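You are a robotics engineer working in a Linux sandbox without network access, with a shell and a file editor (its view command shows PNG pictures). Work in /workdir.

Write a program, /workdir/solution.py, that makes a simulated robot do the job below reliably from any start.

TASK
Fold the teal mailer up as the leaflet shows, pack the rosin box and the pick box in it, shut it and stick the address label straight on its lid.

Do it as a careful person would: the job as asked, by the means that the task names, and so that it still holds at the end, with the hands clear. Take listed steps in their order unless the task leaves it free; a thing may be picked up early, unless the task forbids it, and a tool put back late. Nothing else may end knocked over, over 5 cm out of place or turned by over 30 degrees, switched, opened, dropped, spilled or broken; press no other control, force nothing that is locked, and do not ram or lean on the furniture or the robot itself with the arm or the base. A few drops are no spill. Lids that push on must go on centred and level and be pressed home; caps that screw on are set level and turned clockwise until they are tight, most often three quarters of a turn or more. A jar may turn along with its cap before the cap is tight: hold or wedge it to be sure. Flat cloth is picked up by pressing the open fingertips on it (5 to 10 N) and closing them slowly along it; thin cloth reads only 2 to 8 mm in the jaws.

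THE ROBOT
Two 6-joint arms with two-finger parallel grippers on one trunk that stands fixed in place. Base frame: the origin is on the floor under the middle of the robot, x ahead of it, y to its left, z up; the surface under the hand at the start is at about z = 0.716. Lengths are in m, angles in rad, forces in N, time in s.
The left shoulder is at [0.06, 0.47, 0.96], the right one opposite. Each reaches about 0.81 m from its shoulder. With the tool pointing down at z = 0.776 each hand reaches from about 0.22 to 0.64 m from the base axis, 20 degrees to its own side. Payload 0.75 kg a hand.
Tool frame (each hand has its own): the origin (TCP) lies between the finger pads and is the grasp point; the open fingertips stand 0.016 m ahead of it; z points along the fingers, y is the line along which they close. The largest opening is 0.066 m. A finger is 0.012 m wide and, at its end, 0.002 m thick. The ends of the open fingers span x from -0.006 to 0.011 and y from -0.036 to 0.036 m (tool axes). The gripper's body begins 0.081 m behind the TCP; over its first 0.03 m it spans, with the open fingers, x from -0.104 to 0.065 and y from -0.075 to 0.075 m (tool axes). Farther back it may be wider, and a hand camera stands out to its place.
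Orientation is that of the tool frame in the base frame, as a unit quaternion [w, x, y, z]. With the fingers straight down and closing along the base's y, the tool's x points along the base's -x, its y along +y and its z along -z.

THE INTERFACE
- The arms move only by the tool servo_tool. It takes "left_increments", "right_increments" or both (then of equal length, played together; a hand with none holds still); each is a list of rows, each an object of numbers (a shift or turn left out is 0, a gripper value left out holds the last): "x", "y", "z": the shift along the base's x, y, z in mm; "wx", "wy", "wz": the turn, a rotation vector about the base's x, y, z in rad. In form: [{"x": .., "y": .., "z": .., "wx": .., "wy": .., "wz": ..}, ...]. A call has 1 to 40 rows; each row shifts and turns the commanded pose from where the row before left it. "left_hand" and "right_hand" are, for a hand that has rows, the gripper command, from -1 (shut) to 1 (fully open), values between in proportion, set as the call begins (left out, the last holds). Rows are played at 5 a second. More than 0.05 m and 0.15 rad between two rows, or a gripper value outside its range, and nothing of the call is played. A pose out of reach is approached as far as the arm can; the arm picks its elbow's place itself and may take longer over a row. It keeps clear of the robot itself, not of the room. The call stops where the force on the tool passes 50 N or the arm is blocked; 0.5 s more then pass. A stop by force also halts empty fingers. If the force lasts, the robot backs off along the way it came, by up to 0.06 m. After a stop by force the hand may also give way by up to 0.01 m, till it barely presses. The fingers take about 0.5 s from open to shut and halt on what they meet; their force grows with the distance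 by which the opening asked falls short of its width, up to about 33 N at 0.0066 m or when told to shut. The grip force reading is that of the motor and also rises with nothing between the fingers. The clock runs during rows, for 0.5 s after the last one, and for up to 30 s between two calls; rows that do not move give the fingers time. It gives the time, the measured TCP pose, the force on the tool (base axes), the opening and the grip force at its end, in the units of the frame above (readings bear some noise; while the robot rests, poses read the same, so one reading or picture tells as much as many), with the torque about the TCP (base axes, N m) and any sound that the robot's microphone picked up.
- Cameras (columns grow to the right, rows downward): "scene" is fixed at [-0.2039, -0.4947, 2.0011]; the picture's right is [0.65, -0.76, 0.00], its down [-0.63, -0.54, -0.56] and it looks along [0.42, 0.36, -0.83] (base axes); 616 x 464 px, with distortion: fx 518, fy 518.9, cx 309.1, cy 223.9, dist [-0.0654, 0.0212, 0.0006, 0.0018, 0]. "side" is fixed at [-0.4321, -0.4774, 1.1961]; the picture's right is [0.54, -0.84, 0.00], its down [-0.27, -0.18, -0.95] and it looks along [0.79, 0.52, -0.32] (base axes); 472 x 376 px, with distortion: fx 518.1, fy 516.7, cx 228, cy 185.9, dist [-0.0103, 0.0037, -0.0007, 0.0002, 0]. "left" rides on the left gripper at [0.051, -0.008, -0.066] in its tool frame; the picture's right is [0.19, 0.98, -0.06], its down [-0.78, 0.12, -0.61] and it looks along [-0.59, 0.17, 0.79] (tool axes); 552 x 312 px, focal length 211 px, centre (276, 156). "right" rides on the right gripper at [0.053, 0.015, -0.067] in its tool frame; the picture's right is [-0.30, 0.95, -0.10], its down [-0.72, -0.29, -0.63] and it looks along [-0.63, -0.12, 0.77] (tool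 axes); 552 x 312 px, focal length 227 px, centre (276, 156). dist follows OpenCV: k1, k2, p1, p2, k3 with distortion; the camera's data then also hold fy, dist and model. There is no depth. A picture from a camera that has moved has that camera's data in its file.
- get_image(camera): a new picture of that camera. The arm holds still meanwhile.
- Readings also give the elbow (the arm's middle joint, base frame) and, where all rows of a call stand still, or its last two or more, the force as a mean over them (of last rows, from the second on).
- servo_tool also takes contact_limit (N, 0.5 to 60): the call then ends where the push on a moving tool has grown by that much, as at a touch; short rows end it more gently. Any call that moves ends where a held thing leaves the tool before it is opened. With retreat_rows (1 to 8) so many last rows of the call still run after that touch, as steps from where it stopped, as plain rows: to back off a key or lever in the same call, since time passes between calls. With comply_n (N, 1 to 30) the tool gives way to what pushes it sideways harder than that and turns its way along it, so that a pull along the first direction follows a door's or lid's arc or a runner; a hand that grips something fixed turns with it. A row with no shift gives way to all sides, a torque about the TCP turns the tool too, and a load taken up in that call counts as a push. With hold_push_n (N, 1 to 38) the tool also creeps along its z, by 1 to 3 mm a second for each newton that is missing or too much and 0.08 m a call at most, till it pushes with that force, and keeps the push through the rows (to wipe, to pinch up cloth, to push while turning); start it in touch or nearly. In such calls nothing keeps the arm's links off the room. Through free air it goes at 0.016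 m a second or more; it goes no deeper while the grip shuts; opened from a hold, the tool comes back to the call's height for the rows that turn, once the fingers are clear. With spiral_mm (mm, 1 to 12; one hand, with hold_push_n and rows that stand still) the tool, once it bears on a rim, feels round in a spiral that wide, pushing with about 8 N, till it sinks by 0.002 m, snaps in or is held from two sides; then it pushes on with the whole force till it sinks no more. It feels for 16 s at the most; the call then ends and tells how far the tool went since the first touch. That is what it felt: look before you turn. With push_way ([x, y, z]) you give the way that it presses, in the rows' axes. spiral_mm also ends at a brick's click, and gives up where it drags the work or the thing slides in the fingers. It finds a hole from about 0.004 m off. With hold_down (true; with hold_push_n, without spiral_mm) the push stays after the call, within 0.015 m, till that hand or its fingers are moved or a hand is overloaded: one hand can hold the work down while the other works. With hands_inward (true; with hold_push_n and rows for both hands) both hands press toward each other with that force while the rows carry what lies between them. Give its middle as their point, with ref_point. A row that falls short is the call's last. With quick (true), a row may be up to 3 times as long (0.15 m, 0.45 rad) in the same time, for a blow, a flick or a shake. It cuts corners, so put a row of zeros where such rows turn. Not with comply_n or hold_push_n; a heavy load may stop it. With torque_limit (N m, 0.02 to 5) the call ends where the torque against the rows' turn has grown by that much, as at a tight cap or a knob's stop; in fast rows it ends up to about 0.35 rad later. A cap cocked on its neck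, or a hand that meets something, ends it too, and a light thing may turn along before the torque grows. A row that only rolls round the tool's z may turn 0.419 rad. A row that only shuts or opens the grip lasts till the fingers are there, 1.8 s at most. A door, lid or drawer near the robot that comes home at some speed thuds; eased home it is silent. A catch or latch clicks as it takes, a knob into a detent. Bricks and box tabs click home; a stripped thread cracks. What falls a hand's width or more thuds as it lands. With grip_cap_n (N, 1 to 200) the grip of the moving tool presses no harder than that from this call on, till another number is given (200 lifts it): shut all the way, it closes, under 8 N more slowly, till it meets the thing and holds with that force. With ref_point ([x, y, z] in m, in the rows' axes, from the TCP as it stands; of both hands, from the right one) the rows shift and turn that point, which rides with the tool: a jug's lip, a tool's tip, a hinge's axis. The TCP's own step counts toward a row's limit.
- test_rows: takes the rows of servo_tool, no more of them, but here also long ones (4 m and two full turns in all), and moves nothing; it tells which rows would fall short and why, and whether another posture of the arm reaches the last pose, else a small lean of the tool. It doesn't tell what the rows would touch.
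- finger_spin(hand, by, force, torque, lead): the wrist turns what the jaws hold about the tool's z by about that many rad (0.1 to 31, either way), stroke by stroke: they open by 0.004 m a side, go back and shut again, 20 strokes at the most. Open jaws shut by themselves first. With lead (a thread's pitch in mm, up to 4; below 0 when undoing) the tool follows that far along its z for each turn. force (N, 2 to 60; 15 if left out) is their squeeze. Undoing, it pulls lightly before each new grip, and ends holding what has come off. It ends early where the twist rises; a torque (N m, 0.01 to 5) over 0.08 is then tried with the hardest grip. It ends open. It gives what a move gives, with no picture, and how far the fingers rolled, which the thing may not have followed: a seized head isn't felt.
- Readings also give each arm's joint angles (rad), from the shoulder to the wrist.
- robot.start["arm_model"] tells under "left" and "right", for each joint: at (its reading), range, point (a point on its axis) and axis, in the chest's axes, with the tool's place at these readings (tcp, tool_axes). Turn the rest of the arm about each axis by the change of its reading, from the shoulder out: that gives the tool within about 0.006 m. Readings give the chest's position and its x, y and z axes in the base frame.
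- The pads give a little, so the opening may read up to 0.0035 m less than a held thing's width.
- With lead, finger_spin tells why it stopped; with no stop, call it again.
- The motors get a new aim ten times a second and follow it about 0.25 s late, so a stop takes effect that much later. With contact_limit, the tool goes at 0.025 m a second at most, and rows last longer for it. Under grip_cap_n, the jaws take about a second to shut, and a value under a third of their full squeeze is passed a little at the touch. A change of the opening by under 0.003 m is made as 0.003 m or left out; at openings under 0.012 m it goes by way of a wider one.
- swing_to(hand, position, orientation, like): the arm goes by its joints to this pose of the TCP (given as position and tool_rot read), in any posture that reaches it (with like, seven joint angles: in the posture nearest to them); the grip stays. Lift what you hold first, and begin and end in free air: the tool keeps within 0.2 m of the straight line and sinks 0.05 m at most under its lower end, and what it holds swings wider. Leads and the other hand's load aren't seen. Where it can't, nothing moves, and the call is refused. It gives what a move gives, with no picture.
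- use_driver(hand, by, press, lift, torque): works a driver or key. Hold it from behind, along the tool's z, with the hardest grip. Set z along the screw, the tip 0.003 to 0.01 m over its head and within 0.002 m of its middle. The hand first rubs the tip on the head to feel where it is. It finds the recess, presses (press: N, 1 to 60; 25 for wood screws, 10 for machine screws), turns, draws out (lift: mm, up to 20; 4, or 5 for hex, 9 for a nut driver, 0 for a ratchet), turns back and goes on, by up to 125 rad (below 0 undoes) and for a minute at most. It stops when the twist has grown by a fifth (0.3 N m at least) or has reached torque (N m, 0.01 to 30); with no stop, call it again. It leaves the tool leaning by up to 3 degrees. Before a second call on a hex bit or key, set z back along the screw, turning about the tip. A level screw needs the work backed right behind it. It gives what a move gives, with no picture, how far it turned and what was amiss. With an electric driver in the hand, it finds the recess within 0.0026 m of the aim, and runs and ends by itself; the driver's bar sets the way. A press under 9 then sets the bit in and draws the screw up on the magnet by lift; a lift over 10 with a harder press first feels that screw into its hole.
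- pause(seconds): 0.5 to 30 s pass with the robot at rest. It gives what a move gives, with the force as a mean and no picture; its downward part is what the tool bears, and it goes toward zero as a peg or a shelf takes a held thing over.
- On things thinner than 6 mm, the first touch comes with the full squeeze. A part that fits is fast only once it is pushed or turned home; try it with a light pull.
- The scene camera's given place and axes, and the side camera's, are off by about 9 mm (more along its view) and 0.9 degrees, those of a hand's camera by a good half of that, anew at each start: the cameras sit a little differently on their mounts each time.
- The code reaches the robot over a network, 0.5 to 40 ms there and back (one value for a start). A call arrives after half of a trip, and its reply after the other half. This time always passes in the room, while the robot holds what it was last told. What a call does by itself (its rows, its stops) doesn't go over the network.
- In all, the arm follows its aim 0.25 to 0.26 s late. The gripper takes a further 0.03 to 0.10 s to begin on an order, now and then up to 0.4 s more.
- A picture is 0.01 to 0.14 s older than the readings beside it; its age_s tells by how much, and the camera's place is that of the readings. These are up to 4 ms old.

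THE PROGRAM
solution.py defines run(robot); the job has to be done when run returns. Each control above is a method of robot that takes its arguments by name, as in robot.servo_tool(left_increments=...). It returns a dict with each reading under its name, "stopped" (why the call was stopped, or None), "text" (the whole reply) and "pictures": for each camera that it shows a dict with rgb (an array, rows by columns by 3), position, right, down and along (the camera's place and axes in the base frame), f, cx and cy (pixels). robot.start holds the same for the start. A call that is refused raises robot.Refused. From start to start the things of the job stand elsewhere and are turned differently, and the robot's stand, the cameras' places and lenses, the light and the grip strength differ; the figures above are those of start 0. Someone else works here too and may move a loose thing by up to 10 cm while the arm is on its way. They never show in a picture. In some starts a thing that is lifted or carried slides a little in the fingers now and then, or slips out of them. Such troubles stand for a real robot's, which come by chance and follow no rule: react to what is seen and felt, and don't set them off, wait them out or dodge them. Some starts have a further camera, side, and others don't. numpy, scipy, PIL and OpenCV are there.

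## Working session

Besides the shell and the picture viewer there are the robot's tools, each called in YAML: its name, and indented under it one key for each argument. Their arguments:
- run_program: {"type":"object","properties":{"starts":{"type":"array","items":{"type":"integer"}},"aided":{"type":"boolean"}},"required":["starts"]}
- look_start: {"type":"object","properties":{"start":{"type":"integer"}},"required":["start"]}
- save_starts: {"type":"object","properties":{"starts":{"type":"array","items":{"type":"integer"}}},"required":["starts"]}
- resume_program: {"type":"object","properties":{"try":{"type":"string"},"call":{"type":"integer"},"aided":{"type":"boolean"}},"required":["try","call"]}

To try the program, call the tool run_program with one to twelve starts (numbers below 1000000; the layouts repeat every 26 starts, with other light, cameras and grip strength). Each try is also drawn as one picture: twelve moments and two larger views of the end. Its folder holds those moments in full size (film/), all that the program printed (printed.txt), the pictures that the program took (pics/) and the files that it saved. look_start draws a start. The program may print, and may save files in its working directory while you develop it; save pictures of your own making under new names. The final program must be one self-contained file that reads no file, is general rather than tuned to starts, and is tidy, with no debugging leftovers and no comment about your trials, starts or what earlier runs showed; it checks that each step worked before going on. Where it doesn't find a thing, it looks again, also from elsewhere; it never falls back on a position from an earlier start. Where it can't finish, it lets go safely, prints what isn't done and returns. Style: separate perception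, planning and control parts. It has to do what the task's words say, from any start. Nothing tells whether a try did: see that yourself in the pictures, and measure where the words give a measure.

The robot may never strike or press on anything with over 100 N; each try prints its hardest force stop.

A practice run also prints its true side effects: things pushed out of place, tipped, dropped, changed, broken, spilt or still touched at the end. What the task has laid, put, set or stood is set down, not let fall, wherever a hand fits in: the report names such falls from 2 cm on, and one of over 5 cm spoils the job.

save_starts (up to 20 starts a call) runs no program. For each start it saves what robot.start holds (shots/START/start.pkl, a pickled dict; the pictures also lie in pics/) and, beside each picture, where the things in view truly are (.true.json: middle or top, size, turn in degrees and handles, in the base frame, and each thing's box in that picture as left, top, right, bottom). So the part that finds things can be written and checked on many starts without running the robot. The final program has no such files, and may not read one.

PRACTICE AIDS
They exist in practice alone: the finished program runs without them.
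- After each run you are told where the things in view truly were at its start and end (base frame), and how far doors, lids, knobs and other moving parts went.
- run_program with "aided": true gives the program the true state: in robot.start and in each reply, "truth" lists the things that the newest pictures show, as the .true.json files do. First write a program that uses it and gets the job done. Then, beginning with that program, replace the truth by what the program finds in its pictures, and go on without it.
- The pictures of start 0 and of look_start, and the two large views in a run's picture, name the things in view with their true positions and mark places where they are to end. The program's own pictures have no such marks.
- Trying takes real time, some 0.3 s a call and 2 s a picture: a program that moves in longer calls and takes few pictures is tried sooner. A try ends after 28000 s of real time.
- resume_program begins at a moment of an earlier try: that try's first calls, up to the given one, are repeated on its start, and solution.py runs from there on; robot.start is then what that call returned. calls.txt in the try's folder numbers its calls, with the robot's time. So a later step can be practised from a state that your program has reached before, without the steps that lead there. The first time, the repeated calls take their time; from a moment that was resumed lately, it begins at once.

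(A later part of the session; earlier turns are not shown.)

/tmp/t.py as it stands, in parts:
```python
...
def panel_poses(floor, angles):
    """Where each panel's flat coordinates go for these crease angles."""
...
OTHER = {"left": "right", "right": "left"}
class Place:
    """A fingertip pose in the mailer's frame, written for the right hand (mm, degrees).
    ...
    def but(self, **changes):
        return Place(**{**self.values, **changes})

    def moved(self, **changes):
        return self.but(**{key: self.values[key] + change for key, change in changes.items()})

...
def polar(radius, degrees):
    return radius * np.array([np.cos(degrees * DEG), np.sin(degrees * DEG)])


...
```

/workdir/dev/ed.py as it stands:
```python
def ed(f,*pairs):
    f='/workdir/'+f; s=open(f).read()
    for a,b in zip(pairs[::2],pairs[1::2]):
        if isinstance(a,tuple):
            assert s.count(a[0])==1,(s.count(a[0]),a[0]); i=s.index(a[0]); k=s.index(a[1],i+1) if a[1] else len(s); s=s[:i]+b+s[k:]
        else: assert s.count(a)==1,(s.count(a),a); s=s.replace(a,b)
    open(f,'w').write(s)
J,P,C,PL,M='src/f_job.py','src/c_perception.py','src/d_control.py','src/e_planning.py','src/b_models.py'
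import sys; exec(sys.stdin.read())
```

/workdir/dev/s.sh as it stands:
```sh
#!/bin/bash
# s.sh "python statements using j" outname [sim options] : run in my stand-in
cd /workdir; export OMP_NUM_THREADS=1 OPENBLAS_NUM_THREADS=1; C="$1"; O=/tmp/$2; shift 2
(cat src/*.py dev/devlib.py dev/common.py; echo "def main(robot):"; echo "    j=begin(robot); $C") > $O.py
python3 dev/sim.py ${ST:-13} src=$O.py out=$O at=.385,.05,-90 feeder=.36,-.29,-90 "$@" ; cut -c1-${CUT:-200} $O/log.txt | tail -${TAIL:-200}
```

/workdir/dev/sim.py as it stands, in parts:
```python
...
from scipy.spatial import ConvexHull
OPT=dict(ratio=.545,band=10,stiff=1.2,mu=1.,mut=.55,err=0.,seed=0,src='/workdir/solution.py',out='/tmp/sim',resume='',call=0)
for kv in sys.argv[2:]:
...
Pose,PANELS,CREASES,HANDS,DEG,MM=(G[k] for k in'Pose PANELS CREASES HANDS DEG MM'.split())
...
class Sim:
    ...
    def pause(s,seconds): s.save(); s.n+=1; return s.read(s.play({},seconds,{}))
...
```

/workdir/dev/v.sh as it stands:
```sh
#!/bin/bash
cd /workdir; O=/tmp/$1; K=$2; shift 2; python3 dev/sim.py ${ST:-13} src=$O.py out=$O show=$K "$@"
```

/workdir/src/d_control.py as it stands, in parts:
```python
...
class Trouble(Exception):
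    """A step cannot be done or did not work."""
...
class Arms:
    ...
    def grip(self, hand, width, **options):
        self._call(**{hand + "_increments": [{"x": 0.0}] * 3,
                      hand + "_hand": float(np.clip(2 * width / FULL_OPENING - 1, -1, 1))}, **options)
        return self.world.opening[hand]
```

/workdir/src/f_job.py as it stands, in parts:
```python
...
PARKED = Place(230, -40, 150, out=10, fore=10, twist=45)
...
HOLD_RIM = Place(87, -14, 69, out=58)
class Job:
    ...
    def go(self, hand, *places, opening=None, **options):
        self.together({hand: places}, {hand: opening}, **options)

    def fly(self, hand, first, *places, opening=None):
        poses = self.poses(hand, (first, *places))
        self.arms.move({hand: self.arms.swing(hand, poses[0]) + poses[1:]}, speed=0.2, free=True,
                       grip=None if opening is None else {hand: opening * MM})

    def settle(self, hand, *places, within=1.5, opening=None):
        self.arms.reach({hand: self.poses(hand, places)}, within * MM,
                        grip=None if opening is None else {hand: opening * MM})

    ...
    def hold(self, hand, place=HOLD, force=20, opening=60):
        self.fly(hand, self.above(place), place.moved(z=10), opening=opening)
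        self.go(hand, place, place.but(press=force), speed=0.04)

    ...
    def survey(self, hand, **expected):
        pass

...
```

View /workdir/v/a.png

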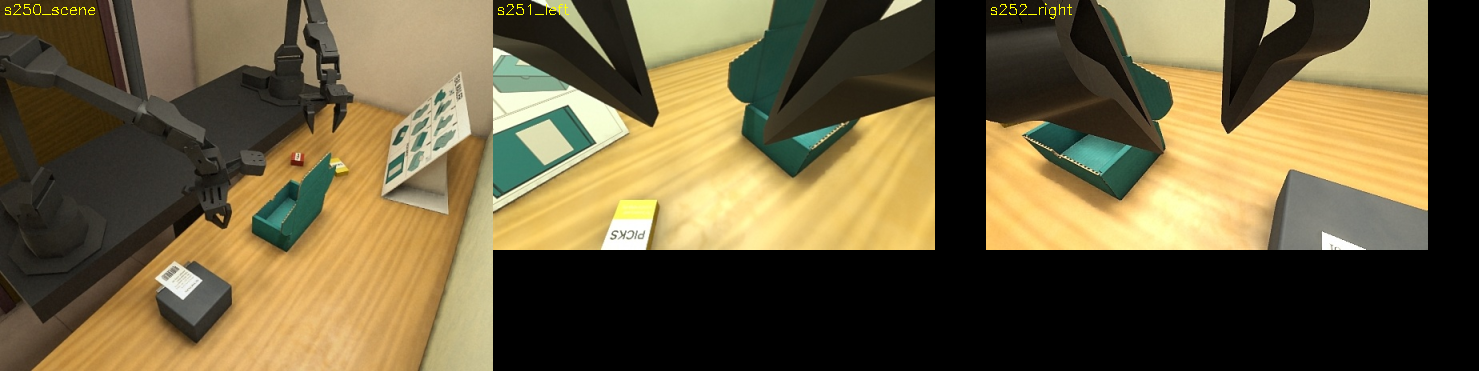

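```bash
cd /workdir && python3 dev/ed.py <<'E'
ed(J,'HOLD_WALL = Place(72, -10, 68, out=72)\n','HOLD_WALL = Place(72, -10, 68, out=72)\nHOLD_RIM = Place(87, -14, 69, out=58)\n')
open('/workdir/'+J,'a').write('''
    def fold_tuck(self, hand):
        """Take the tuck flap by its side edge and roll it over with the wrist."""
        self.survey(hand)
        self.hold(OTHER[hand], HOLD_RIM, force=16, opening=50)
        _, y, z = panel_poses(Pose(), self.world.creases)["tuck"](PANELS["tuck"].pivot) / MM

        def rolled(angle):
            up, ahead = polar(32, angle)
            return Place(54, y - ahead, z + up, out=90, twist=180, fore=angle)

        self.fly(hand, rolled(0).but(x=150, y=0, z=230), rolled(0).but(x=105), opening=40)
        self.settle(hand, rolled(0))
        if self.arms.grip(hand, 0) < 0.3 * MM:
            raise Trouble("the fingers missed the tuck flap")
        self.go(hand, *[rolled(angle).moved(fore=min(angle, 12)) for angle in np.linspace(10, 150, 15)], opening=0)
        self.arms.robot.pause(seconds=8)
        self.go(hand, *map(rolled, np.linspace(140, 90, 6)))
        self.go(hand, rolled(90), rolled(90), rolled(90).but(x=100), rolled(90).moved(x=110, y=-30), opening=36)

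    def fold_wing(self, hand):
        _, y, z = panel_poses(Pose(), self.world.creases)["lid"]([0, 172 * MM, 0]) / MM
        track = ((42, 0), (37, 23), (27, 37), (13, 43), (-3, 41), (-17, 33), (-24, 20))
        path = [Place(82 + x, y - ahead, z, out=72, aside=-24) for x, ahead in track]
        start = path[0].but(y=y + 22, aside=0)
        self.fly(hand, start.moved(x=70, y=-50, z=20), start.moved(x=40), start, opening=0)
        self.go(hand, path[0].but(aside=0))
        self.go(hand, path[1], opening=48)
        self.go(hand, *path[2:], speed=0.04)
        pinch = path[-1].but(y=y - 4, aside=0)
        self.go(hand, pinch, pinch, pinch, opening=9)
        self.arms.robot.pause(seconds=1)
        self.go(hand, *path[:2:-1], path[2], path[2].moved(x=50), opening=48)
''')
E
dev/s.sh "j.fold_tuck('right');j.fold_wing('right');j.fly('right',PARKED);j.unhold('left',HOLD_RIM);j.survey('left');j.hold('right',HOLD_RIM,16,50);j.fold_wing('left');j.fly('left',PARKED)" t ratio=.62 at=.385,0,-90 feeder=.37,-.36,-90 fold=front=89,back=89
```

```text
Traceback (most recent call last):
  File "/workdir/dev/sim.py", line 7, in <module>
    k,v=kv.split('='); OPT[k]=type(OPT.get(k,''))(v)
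    ^^^
ValueError: too many values to unpack (expected 2)
cut: /tmp/t/log.txt: No such file or directory
```

```bash
cd /workdir && sed -i "s/k,v=kv.split('=')/k,v=kv.split('=',1)/; s/OPT=dict(ratio=.545/OPT=dict(ratio=.62/; s/mut=.55/mut=.7/" dev/sim.py && sed -i 's/at=.385,.05,-90 feeder=.36,-.29,-90/at=.385,0,-90 feeder=.37,-.34,-90/' dev/s.sh
dev/s.sh "j.fold_tuck('right');j.fold_wing('right');j.fly('right',PARKED);j.unhold('left',HOLD_RIM);j.survey('left');j.hold('right',HOLD_RIM,16,50);j.fold_wing('left');j.fly('left',PARKED)" t fold=front=89,back=89
```

```text
sim 18s real 2s calls 6 END front=89 back=89 lid=1 tuck=1 LFE=90 LBE=90 LO=90 LT=93 LI=88 RFE=90 RBE=90 RO=90 RT=90 RI=90 M386,2,727/-88
1 L -230,-40,151 w66.0 R 230,-40,148 e0,0,-2 w66.0 | front=89 back=89 LFE=90 LBE=90 LO=90 LT=90 LI=90 RFE=90 RBE=90 RO=90 RT=90 RI=90 M385,0,727/-90
2 L -86,-14,78 w50.0 |
3 L -87,-13,68 F1,0,20 | LT=92 LI=89 {L:LT11}
4 R 105,57,201 w40.0 | M386,2,727/-89 {L:LT11}
5 R 54,58,200 | {L:LT11}
6 R 54,60,202 e0,3,2 w0.0 | lid=1 tuck=1 LT=93 LI=88 M386,2,727/-88 {L:LT12 R:tuck43}
EXC Trouble('the fingers missed the tuck flap') fold_tuck
   raise Trouble("the fingers missed the tuck flap")
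```

```bash
cd /workdir && python3 dev/ed.py <<'E'
ed(J,'''        if self.arms.grip(hand, 0) < 0.3 * MM:
            raise Trouble("the fingers missed the tuck flap")
''','''        self.arms.grip(hand, 0)
''')
E
dev/s.sh "j.fold_tuck('right');j.fold_wing('right');j.fly('right',PARKED);j.unhold('left',HOLD_RIM);j.survey('left');j.hold('right',HOLD_RIM,16,50);j.fold_wing('left');j.fly('left',PARKED)" t fold=front=89,back=89 | tail -n +7; dev/v.sh t 7,13,15,18 eyes="[(2,-5,2)]"
```

```text
6 R 54,60,202 e0,3,2 w0.0 | lid=1 tuck=1 LT=93 LI=88 M386,2,727/-88 {L:LT12 R:tuck43}
7 R 51,33,132 e-3,-8,-8 | back=85 lid=17 tuck=146 RW=-21 M389,4,728/-85/tilt1 {L:LT21 R:RW3 R:tuck43}
8 pause ['']
9 R 50,21,167 e-4,-4,0 w1.9 | back=87 lid=4 tuck=88 LBE=89 LO=89 RW=-7 M387,9,727/-86 {L:LT17 R:RW2 R:tuck41}
10 R 164,-5,168 w36.0 | back=88 lid=3 M389,11,728/-84 {!L.rail:LW3 L:LT14 R:tuck6}
11 R 124,78,118 w0.0 | back=89 lid=2 LT=94 M389,12,727/-84 {!L.rail:LW3 L:LT14}
12 R 124,56,119 | lid=3 LFE=89 LT=93 M388,12,727/-85 {!L.rail:LW3 L:LT13}
13 R 119,57,118 w48.0 | M388,13,727/-85 {!L.rail:LW3 L:LT13}
14 R 58,60,118 | back=91 LBE=90 LW=-3 RW=5 {!L.rail:LW3 L:LT13 R:RW1}
15 R 58,53,119 w9.0 | lid=6 LW=-5 M387,14,727/-85 {!L.rail:LW3 L:LT13 R:lid1 R:RW0}
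16 pause ['']
17 R 159,43,119 w48.0 | lid=5 LW=-4 {!L.rail:LW3 L:LT12}
18 R 230,-40,149 | M386,15,727/-86 {!L.rail:LW3 L:LT11}
19 L -147,-29,98 | LFE=90 LT=91 LI=89 {!L.rail:LW2 L:LT9}
20 L -230,-40,148 e0,0,-2 |
21 R 87,-14,79 w50.0 |
22 R 87,-14,68 F0,1,20 | RT=91 {R:RT8}
23 L -124,69,117 w0.0 | {R:RT8}
24 L -124,48,119 | lid=6 LW=3 {L:LW0 R:RT9}
25 L -121,51,117 e-2,3,0 w47.9 | lid=11 LW=22 RW=1 {L:LW1 R:RT11}
26 L -60,52,120 e-2,2,3 | back=83 lid=9 LW=126 RT=92 RI=89 M387,14,729/-86/tilt1 {L:LW4 R:RT11 R:RW0}
27 L -60,47,121 e-2,4,3 w10.3 | back=91 LT=90 LW=162 M386,14,727/-86 {L:LW6 L:lid8 R:RT10}
28 pause ['']
29 L -159,34,119 w48.0 | back=88 lid=4 LW=95 {L:LW5 L:lid7 R:RT10}
30 L -230,-40,149 | LI=90 {R:RT9}
```

View /workdir/v/a.png

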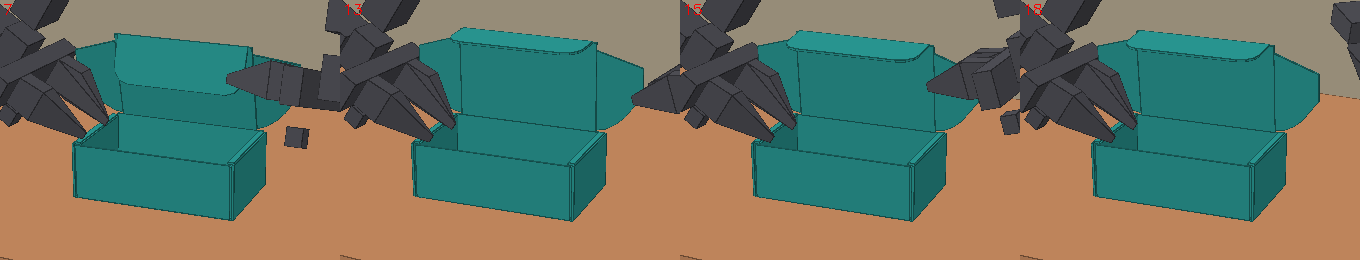

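```bash
cd /workdir && python3 dev/ed.py <<'E'
ed(J,'HOLD_RIM = Place(87, -14, 69, out=58)\n','CLAMP = Place(89.7, -36, 44, fore=17, twist=-90)\n',
'''        self.survey(hand)
        self.hold(OTHER[hand], HOLD_RIM, force=16, opening=50)
''','''        self.survey(hand)
''','''    def fold_wing(self, hand):
''','''    def fold_wing(self, hand):
        self.survey(hand)
''','''    def calibrate(self''','''    def clamp(self, hand):
        self.fly(hand, CLAMP.moved(x=20, y=-30, z=70), opening=44)
        self.survey(hand)
        self.settle(hand, CLAMP.moved(y=-8, z=35), CLAMP)
        self.arms.grip(hand, 0)
        self.go(hand, CLAMP.but(press=14))

    def unclamp(self, hand):
        self.go(hand, CLAMP)
        self.go(hand, CLAMP, CLAMP, CLAMP.moved(y=-10, z=30), CLAMP.moved(x=20, y=-40, z=70), opening=44)
        self.fly(hand, PARKED)

    def calibrate(self''')
open('/workdir/'+J,'a').write('''
    def shut_lid(self, hand):
        """Bring the lid down with one fingertip on it and the other bending the tuck flap under."""
        self.survey(hand)
        creases = self.world.creases
        hinge = np.array([54.0, 0]) + polar(63, creases["back"] / DEG)

        def touching(lid, tuck):
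            crease = hinge + polar(104.7, 90 + lid)
            return (crease - polar(42, 90 + lid) + polar(1.5, lid),
                    crease + polar(26, 90 + lid + tuck) + polar(1.5, lid + tuck))

        def wedge(lid, tuck, opening=None):
            on_lid, on_tuck = touching(lid, tuck)
            lean = np.arctan2(*(on_lid - on_tuck)[::-1]) / DEG
            return Place(5, *on_tuck, fore=max(lean, -12), aside=-(opening or np.linalg.norm(on_lid - on_tuck)) / 2)

        def pressing(lid, fore, opening):
            return Place(5, *touching(lid, 0)[0], fore=fore, aside=opening / 2)

        lid, tuck = (creases["back"] + creases["lid"]) / DEG - 90, creases["tuck"] / DEG
        self.arms.heard = ""
        self.fly(hand, wedge(lid, tuck, 48).moved(x=120, y=-40, z=40), opening=48)
        self.settle(hand, wedge(lid, tuck, 48).moved(z=35), wedge(lid, tuck, 48).moved(z=6))
        self.go(hand, *[wedge(a, b, 48).but(press=4) for a, b in np.linspace((lid, tuck), (44, 100), 8)], speed=0.04)
        self.go(hand, wedge(47, 112).but(press=4), opening=42)
        self.go(hand, wedge(50, 125).but(press=4), opening=36)
        self.go(hand, *[wedge(angle, 125).but(press=4) for angle in (56, 62, 68, 73)], speed=0.04)
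        self.go(hand, pressing(74, 10, 44).but(press=3), opening=44)
        self.go(hand, pressing(75, -2, 54).but(press=3), opening=54)
        self.go(hand, *[pressing(angle, -2, 54).but(press=5) for angle in (80, 85, 90)], speed=0.04)
        for force in (10, 16, 22):
            if "click" not in self.arms.heard:
                self.go(hand, pressing(90, -2, 54).but(press=force))
        self.go(hand, pressing(90, -2, 54), pressing(90, -2, 54).moved(z=70))
''')
E
dev/s.sh "j.clamp('left');j.fold_tuck('right');j.fold_wing('right');j.fly('right',PARKED);j.unclamp('left');j.clamp('right');j.fold_wing('left');j.fly('left',PARKED);j.unclamp('right');j.shut_lid('right')" t fold=front=89,back=89 | tail -n +3
```

```text
2 L -109,-66,114 w44.0 |
3 L -89,-35,44 | {L:front1}
4 L -89,-35,44 w8.0 | front=88 LT=91 M385,-1,727/-90 {L:LI33 L:LO33}
5 L -90,-35,43 F2,1,16 | LT=92 M385,-1,728/-90/tilt1 {L:LI36 L:LO33}
6 R 135,19,220 e30,-38,20 w40.0 | front=85 LFE=89 M382,0,731/-90/tilt3 FORCE STOP {L:front2 L:LI39 L:LO33}
7 L -91,-37,37 F0,-1,33 | LFE=90 LT=93 LI=89 M381,-1,727/-91 {L:front3 L:LI36 L:LO34}
EXC Trouble('a move was cut short') fold_tuck>fly>_move>move
   self.fly(hand, rolled(0).but(x=150, y=0, z=230), rolled(0).but(x=105), opening=40)
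```

```bash
cd /workdir && wc -l src/*.py dev/*.py dev/*.sh
```

```text
    82 src/a_geometry.py
   164 src/b_models.py
   351 src/c_perception.py
   199 src/d_control.py
    45 src/e_planning.py
   326 src/f_job.py
    27 dev/an1.py
    24 dev/an2.py
    24 dev/an3.py
    23 dev/an4.py
    49 dev/an5.py
    10 dev/an6.py
    17 dev/an7.py
    14 dev/cam.py
    32 dev/common.py
   109 dev/devlib.py
    33 dev/dry.py
     1 dev/e0.py
    16 dev/e1.py
    27 dev/e2.py
     8 dev/e3.py
    13 dev/e4.py
    22 dev/e5.py
    28 dev/e6.py
    16 dev/e7.py
    19 dev/e8.py
    17 dev/e9.py
     9 dev/ed.py
    56 dev/fit0.py
     6 dev/ft.py
    22 dev/geo.py
    14 dev/hinge.py
     9 dev/ik.py
    30 dev/kin.py
    16 dev/lay.py
    11 dev/lay2.py
     3 dev/lib.py
    18 dev/mont.py
    11 dev/ortho.py
    15 dev/rect.py
   188 dev/sim.py
    18 dev/starts.py
     9 dev/tq.py
    46 dev/xlib.py
     7 dev/b.sh
     9 dev/build.sh
     3 dev/f.sh
     5 dev/s.sh
     4 dev/show.sh
     2 dev/v.sh
  2207 total
```

```bash
cd /workdir && cat src/a_geometry.py src/b_models.py src/e_planning.py
```

```text
"""Fold a roll-end mailer, pack two small boxes in it, shut it and label it.

Parts: geometry and models, perception, control, planning, and the job itself.
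Lengths are in metres and angles in radians unless a name says otherwise.
"""
import re

import cv2
import numpy as np
from scipy.ndimage import gaussian_filter1d, map_coordinates

MM = 1e-3
DEG = np.pi / 180
HANDS = ("left", "right")
EX, EY, EZ = np.eye(3)


# ======================================================================================
# Geometry
# ======================================================================================

def unit(v):
    v = np.asarray(v, float)
    return v / (np.linalg.norm(v, axis=-1, keepdims=True) + 1e-12)


def cross(a, b):
    a, b = np.asarray(a, float), np.asarray(b, float)
    return a[..., [1, 2, 0]] * b[..., [2, 0, 1]] - a[..., [2, 0, 1]] * b[..., [1, 2, 0]]


def rotation(vector):
    return cv2.Rodrigues(np.asarray(vector, float))[0]


def rotation_vector(matrix):
    skew = 0.5 * np.array([matrix[2, 1] - matrix[1, 2], matrix[0, 2] - matrix[2, 0],
                           matrix[1, 0] - matrix[0, 1]])
    if np.trace(matrix) > 3 - 1e-6:
        return skew
    return cv2.Rodrigues(np.ascontiguousarray(matrix))[0].ravel()


def wrap(angle, period=2 * np.pi):
    return (angle + period / 2) % period - period / 2


class Pose:
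    """A rigid transform: position p and rotation matrix R."""

    def __init__(self, p=(0, 0, 0), R=None):
        self.p = np.array(p, float)
        self.R = np.eye(3) if R is None else R

    def __mul__(self, other):
        return Pose(self.p + self.R @ other.p, self.R @ other.R)

    def __call__(self, points):
        return np.asarray(points) @ self.R.T + self.p

    def inverse(self):
        return Pose(-self.R.T @ self.p, self.R.T)

    def shifted(self, shift):
        return Pose(self.p + shift, self.R)

    def nudged(self, twist):
        return Pose(self.p + twist[:3], rotation(twist[3:]) @ self.R)

    def twist_to(self, other):
        return np.r_[other.p - self.p, rotation_vector(other.R @ self.R.T)]

    @property
    def yaw(self):
        return np.arctan2(self.R[1, 0], self.R[0, 0])

    @staticmethod
    def about(point, axis, angle):
        R = rotation(np.asarray(axis, float) * angle)
        return Pose(point - R @ point, R)


# ======================================================================================
# Models: the arm, the fingers and the mailer's die cut
# ======================================================================================

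TIP = Pose([2.8 * MM, 0, 16 * MM])      # middle of the fingertips in the tool frame
FULL_OPENING = 66 * MM


def read_tool(reading, hand):
    w, *v = reading[hand + "_tool_rot"]
    return Pose(reading[hand + "_position"], rotation(2 * np.arctan2(np.linalg.norm(v), w) * unit(v)))


class Kinematics:
    """One arm's nominal kinematics, from the model that the robot gives."""

    def __init__(self, start, hand):
        model = start["arm_model"][hand]
        chest = Pose(start["chest position"], np.array(start["chest axes"]).T)
        self.hand = hand
        self.used = [i for i, axis in enumerate(model["axis"]) if any(axis)]
        self.rest = np.array(model["at"])[self.used]
        self.limits = np.array(model["range"])[self.used]
        self.points = chest(np.array(model["point"])[self.used])
        self.axes = unit(np.array(model["axis"])[self.used] @ chest.R.T)
        u, _, vt = np.linalg.svd(np.array(model["tool_axes"]).T)
        self.tool = chest * Pose(model["tcp"], u @ vt)

    def chain(self, q):
        """The tool's pose, and a point on and the direction of each joint's axis."""
        R, shift = np.eye(3), np.zeros(3)
        points, axes = np.empty((6, 3)), np.empty((6, 3))
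        for i in range(6):
            points[i], axes[i] = R @ self.points[i] + shift, R @ self.axes[i]
            R = R @ rotation(self.axes[i] * (q[i] - self.rest[i]))
            shift = points[i] - R @ self.points[i]
        return Pose(shift, R) * self.tool, points, axes

    def forward(self, q):
        return self.chain(q)[0]

    def jacobian(self, q, at=None):
        tool, points, axes = self.chain(q)
        return np.vstack([cross(axes, (tool.p if at is None else at) - points).T, axes.T])

    def inverse(self, pose, seed):
        """Joint angles near the seed that give the pose, or None."""
        q = np.array(seed, float)
        for _ in range(40):
            tool, points, axes = self.chain(q)
            error = tool.twist_to(pose)
            if np.abs(error).max() < 2e-5:
                return q
            J = np.vstack([cross(axes, tool.p - points).T, axes.T])
            step = np.linalg.solve(J.T @ J + 1e-6 * np.eye(6), J.T @ error)
            q += step * min(1, 0.4 / np.abs(step).max())
            q[2] = max(q[2], 0.23)
        return None

    def posture(self, pose, seed):
        """Joint angles for a pose that may be far from the seed, with the wrist bent its usual way."""
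        start = self.forward(seed)
        q = self.inverse(start.nudged(start.twist_to(pose) / 2), seed)
        q = self.inverse(pose, seed if q is None else q)
        if q is None:
            return None
        return wrap(q if q[4] > 0 else q * [1, 1, 1, 1, -1, 1] + [0, 0, 0, np.pi, 0, np.pi])

    def slack(self, q):
        """How far the joints are from the nearest limit."""
        return min(np.min(q - self.limits[:, 0]), np.min(self.limits[:, 1] - q))

    def read(self, reading):
        """Joint angles, sharpened by the more finely given tool position."""
        q = np.array(reading[self.hand + "_joint angles"])[self.used]
        J = self.jacobian(q)[:3]
        error = reading[self.hand + "_position"] - self.forward(q).p
        return q + J.T @ np.linalg.solve(J @ J.T + 0.01 * np.eye(3), error)

    def gravity(self, q):
        """Rough torque of the arm's own weight on each joint."""
        tool, points, axes = self.chain(q)
        forearm = points[4] - points[2]
        lumps = ((0.80, points[1] + 0.7 * (points[2] - points[1]), 2),
                 (0.32, points[2] + 0.35 * forearm, 3), (0.41, points[2] + 0.83 * forearm, 4),
                 (0.12, tool([0, 0, -0.155]), 5), (0.60, tool([-0.02, 0, -0.095]), 6))
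        torque = np.zeros(6)
        for mass, at, joints in lumps:
            lever = at - points[:joints]
            torque[:joints] += 9.81 * mass * (lever[:, 0] * axes[:joints, 1] - lever[:, 1] * axes[:joints, 0])
        return torque


def finger_outline(opening):
    """Points, tangents and outward directions of the fingers' edges, in the tool frame."""
    rows = []
    for side in (1, -1):
        y = opening / 2 - 0.18 * MM
        for back in np.arange(3, 36, 2) * MM:
            z = 16 * MM - back
            rows.append(([-2.17 * MM - 0.343 * back, side * (y + 0.089 * back), z],
                         [-0.343, side * 0.089, -1], [-1, 0, 0]))
            rows.append(([7.8 * MM + 0.202 * back, side * (y + 0.88 * MM + 0.429 * back), z],
                         [0.202, side * 0.429, -1], [1, side, 0.3]))
        rows += [([x, side * y, 16 * MM], [1, 0, 0], [0, 0, 1]) for x in np.linspace(0, 5.8, 6) * MM]
    return tuple(np.array(column, float) for column in zip(*rows))


# The mailer's frame: origin in the middle of its floor, in the card's middle plane;
# x to its right, y toward the lid, z up. The die cut is given in millimetres.
CARD = 3 * MM


class Panel:
    def __init__(self, parent, pivot, axis, outline):
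        outline = np.array(outline, float)
        if cv2.contourArea(outline.astype(np.float32), oriented=True) < 0:
            outline = outline[::-1]
        self.parent = parent
        self.pivot = np.r_[pivot, 0] * MM
        self.axis = np.asarray(axis, float)
        self.outline = np.c_[outline, np.zeros(len(outline))] * MM


def die_cut():
    def both_sides(half):
        return half + [(-x, y) for x, y in half[::-1]]

    panels = {
        "floor": Panel(None, (0, 0), EX, both_sides([(93.2, -54), (93.2, 54)])),
        "front": Panel("floor", (0, -54), -EX, both_sides([(90, -116.3), (90, -54)])),
        "back": Panel("floor", (0, 54), EX, both_sides([(90, 54), (90, 117)])),
        "lid": Panel("back", (0, 117), EX, both_sides([(82, 117), (82, 221.7)])),
        "tuck": Panel("lid", (0, 221.7), EX,
                      both_sides([(77.6, 221.7), (77, 256), (74.5, 266), (68, 274), (58, 277.3)])),
    }
    ear = [(90, 57), (134, 57), (138, 61), (138, 98.5), (113.5, 113), (90, 114.5)]
    for side, sign in (("left", -1), ("right", 1)):
        for name, parent, outline in (
                ("front ear", "front", [(x, -y) for x, y in ear]),
                ("back ear", "back", ear),
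                ("outer", "floor", [(93.2, -55.3), (156.2, -55.3), (156.2, 55.3), (93.2, 55.3)]),
                ("top", side + " outer", [(156.2, -51.5), (163.2, -51.2), (163.2, 51.2), (156.2, 51.5)]),
                ("inner", side + " top", [(163.2, -51.2), (222, -48.3), (222, 48.3), (163.2, 51.2)]),
                ("wing", "lid", [(82, 119), (93, 121), (105, 128), (115, 137), (134.3, 163),
                                 (134.3, 196), (82, 213)])):
            panels[f"{side} {name}"] = Panel(parent, (sign * outline[0][0], 0), -sign * EY,
                                             [(sign * x, y) for x, y in outline])
    return panels


PANELS = die_cut()
CREASES = [name for name in PANELS if name != "floor"]


def panel_poses(floor, angles):
    """Where each panel's flat coordinates go for these crease angles."""
    poses = {"floor": floor}
    for name in CREASES:
        panel = PANELS[name]
        poses[name] = poses[panel.parent] * Pose.about(panel.pivot, panel.axis, angles.get(name, 0.0))
    return poses


# ======================================================================================
# Planning
# ======================================================================================

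SIDE = {"left": -1, "right": 1}
OTHER = {"left": "right", "right": "left"}


class Place:
    """A fingertip pose in the mailer's frame, written for the right hand (mm, degrees).

    The left hand takes the mirror image. Upright, the fingers close along y, with the camera
    outward; twist turns the camera toward the front; then the hand leans outward by out and
    toward the front by fore. The point lies aside of the fingers' middle along their closing
    line: +33 is the far finger's tip when fully open. There the hand presses down, inward and
    toward the front with so many newtons.
    """

    def __init__(self, x, y, z, out=0.0, fore=0.0, twist=0.0, aside=0.0, press=0.0, inward=0.0, forward=0.0):
        self.values = dict(x=x, y=y, z=z, out=out, fore=fore, twist=twist, aside=aside,
                           press=press, inward=inward, forward=forward)

    def but(self, **changes):
        return Place(**{**self.values, **changes})

    def moved(self, **changes):
        return self.but(**{key: self.values[key] + change for key, change in changes.items()})

    def pose(self, hand):
        x, y, z, out, fore, twist, aside, *_ = self.values.values()
        turn = rotation(EX * fore * DEG) @ rotation(EY * out * DEG) @ rotation(-EZ * twist * DEG)
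        mirror = np.array([SIDE[hand], 1, 1])
        camera, fingers = mirror * turn[:, 0], -mirror * turn[:, 2]
        return Pose(mirror * ([x, y, z] - aside * turn[:, 1]) * MM, np.c_[camera, cross(fingers, camera), fingers])

    def wrench(self, hand):
        """Force, and torque about the middle of the fingertips."""
        force = -np.array([SIDE[hand] * self.values["inward"], self.values["forward"], self.values["press"]])
        return np.array([force, cross(self.but(aside=0).pose(hand).p - self.pose(hand).p, force)])


def polar(radius, degrees):
    return radius * np.array([np.cos(degrees * DEG), np.sin(degrees * DEG)])
```

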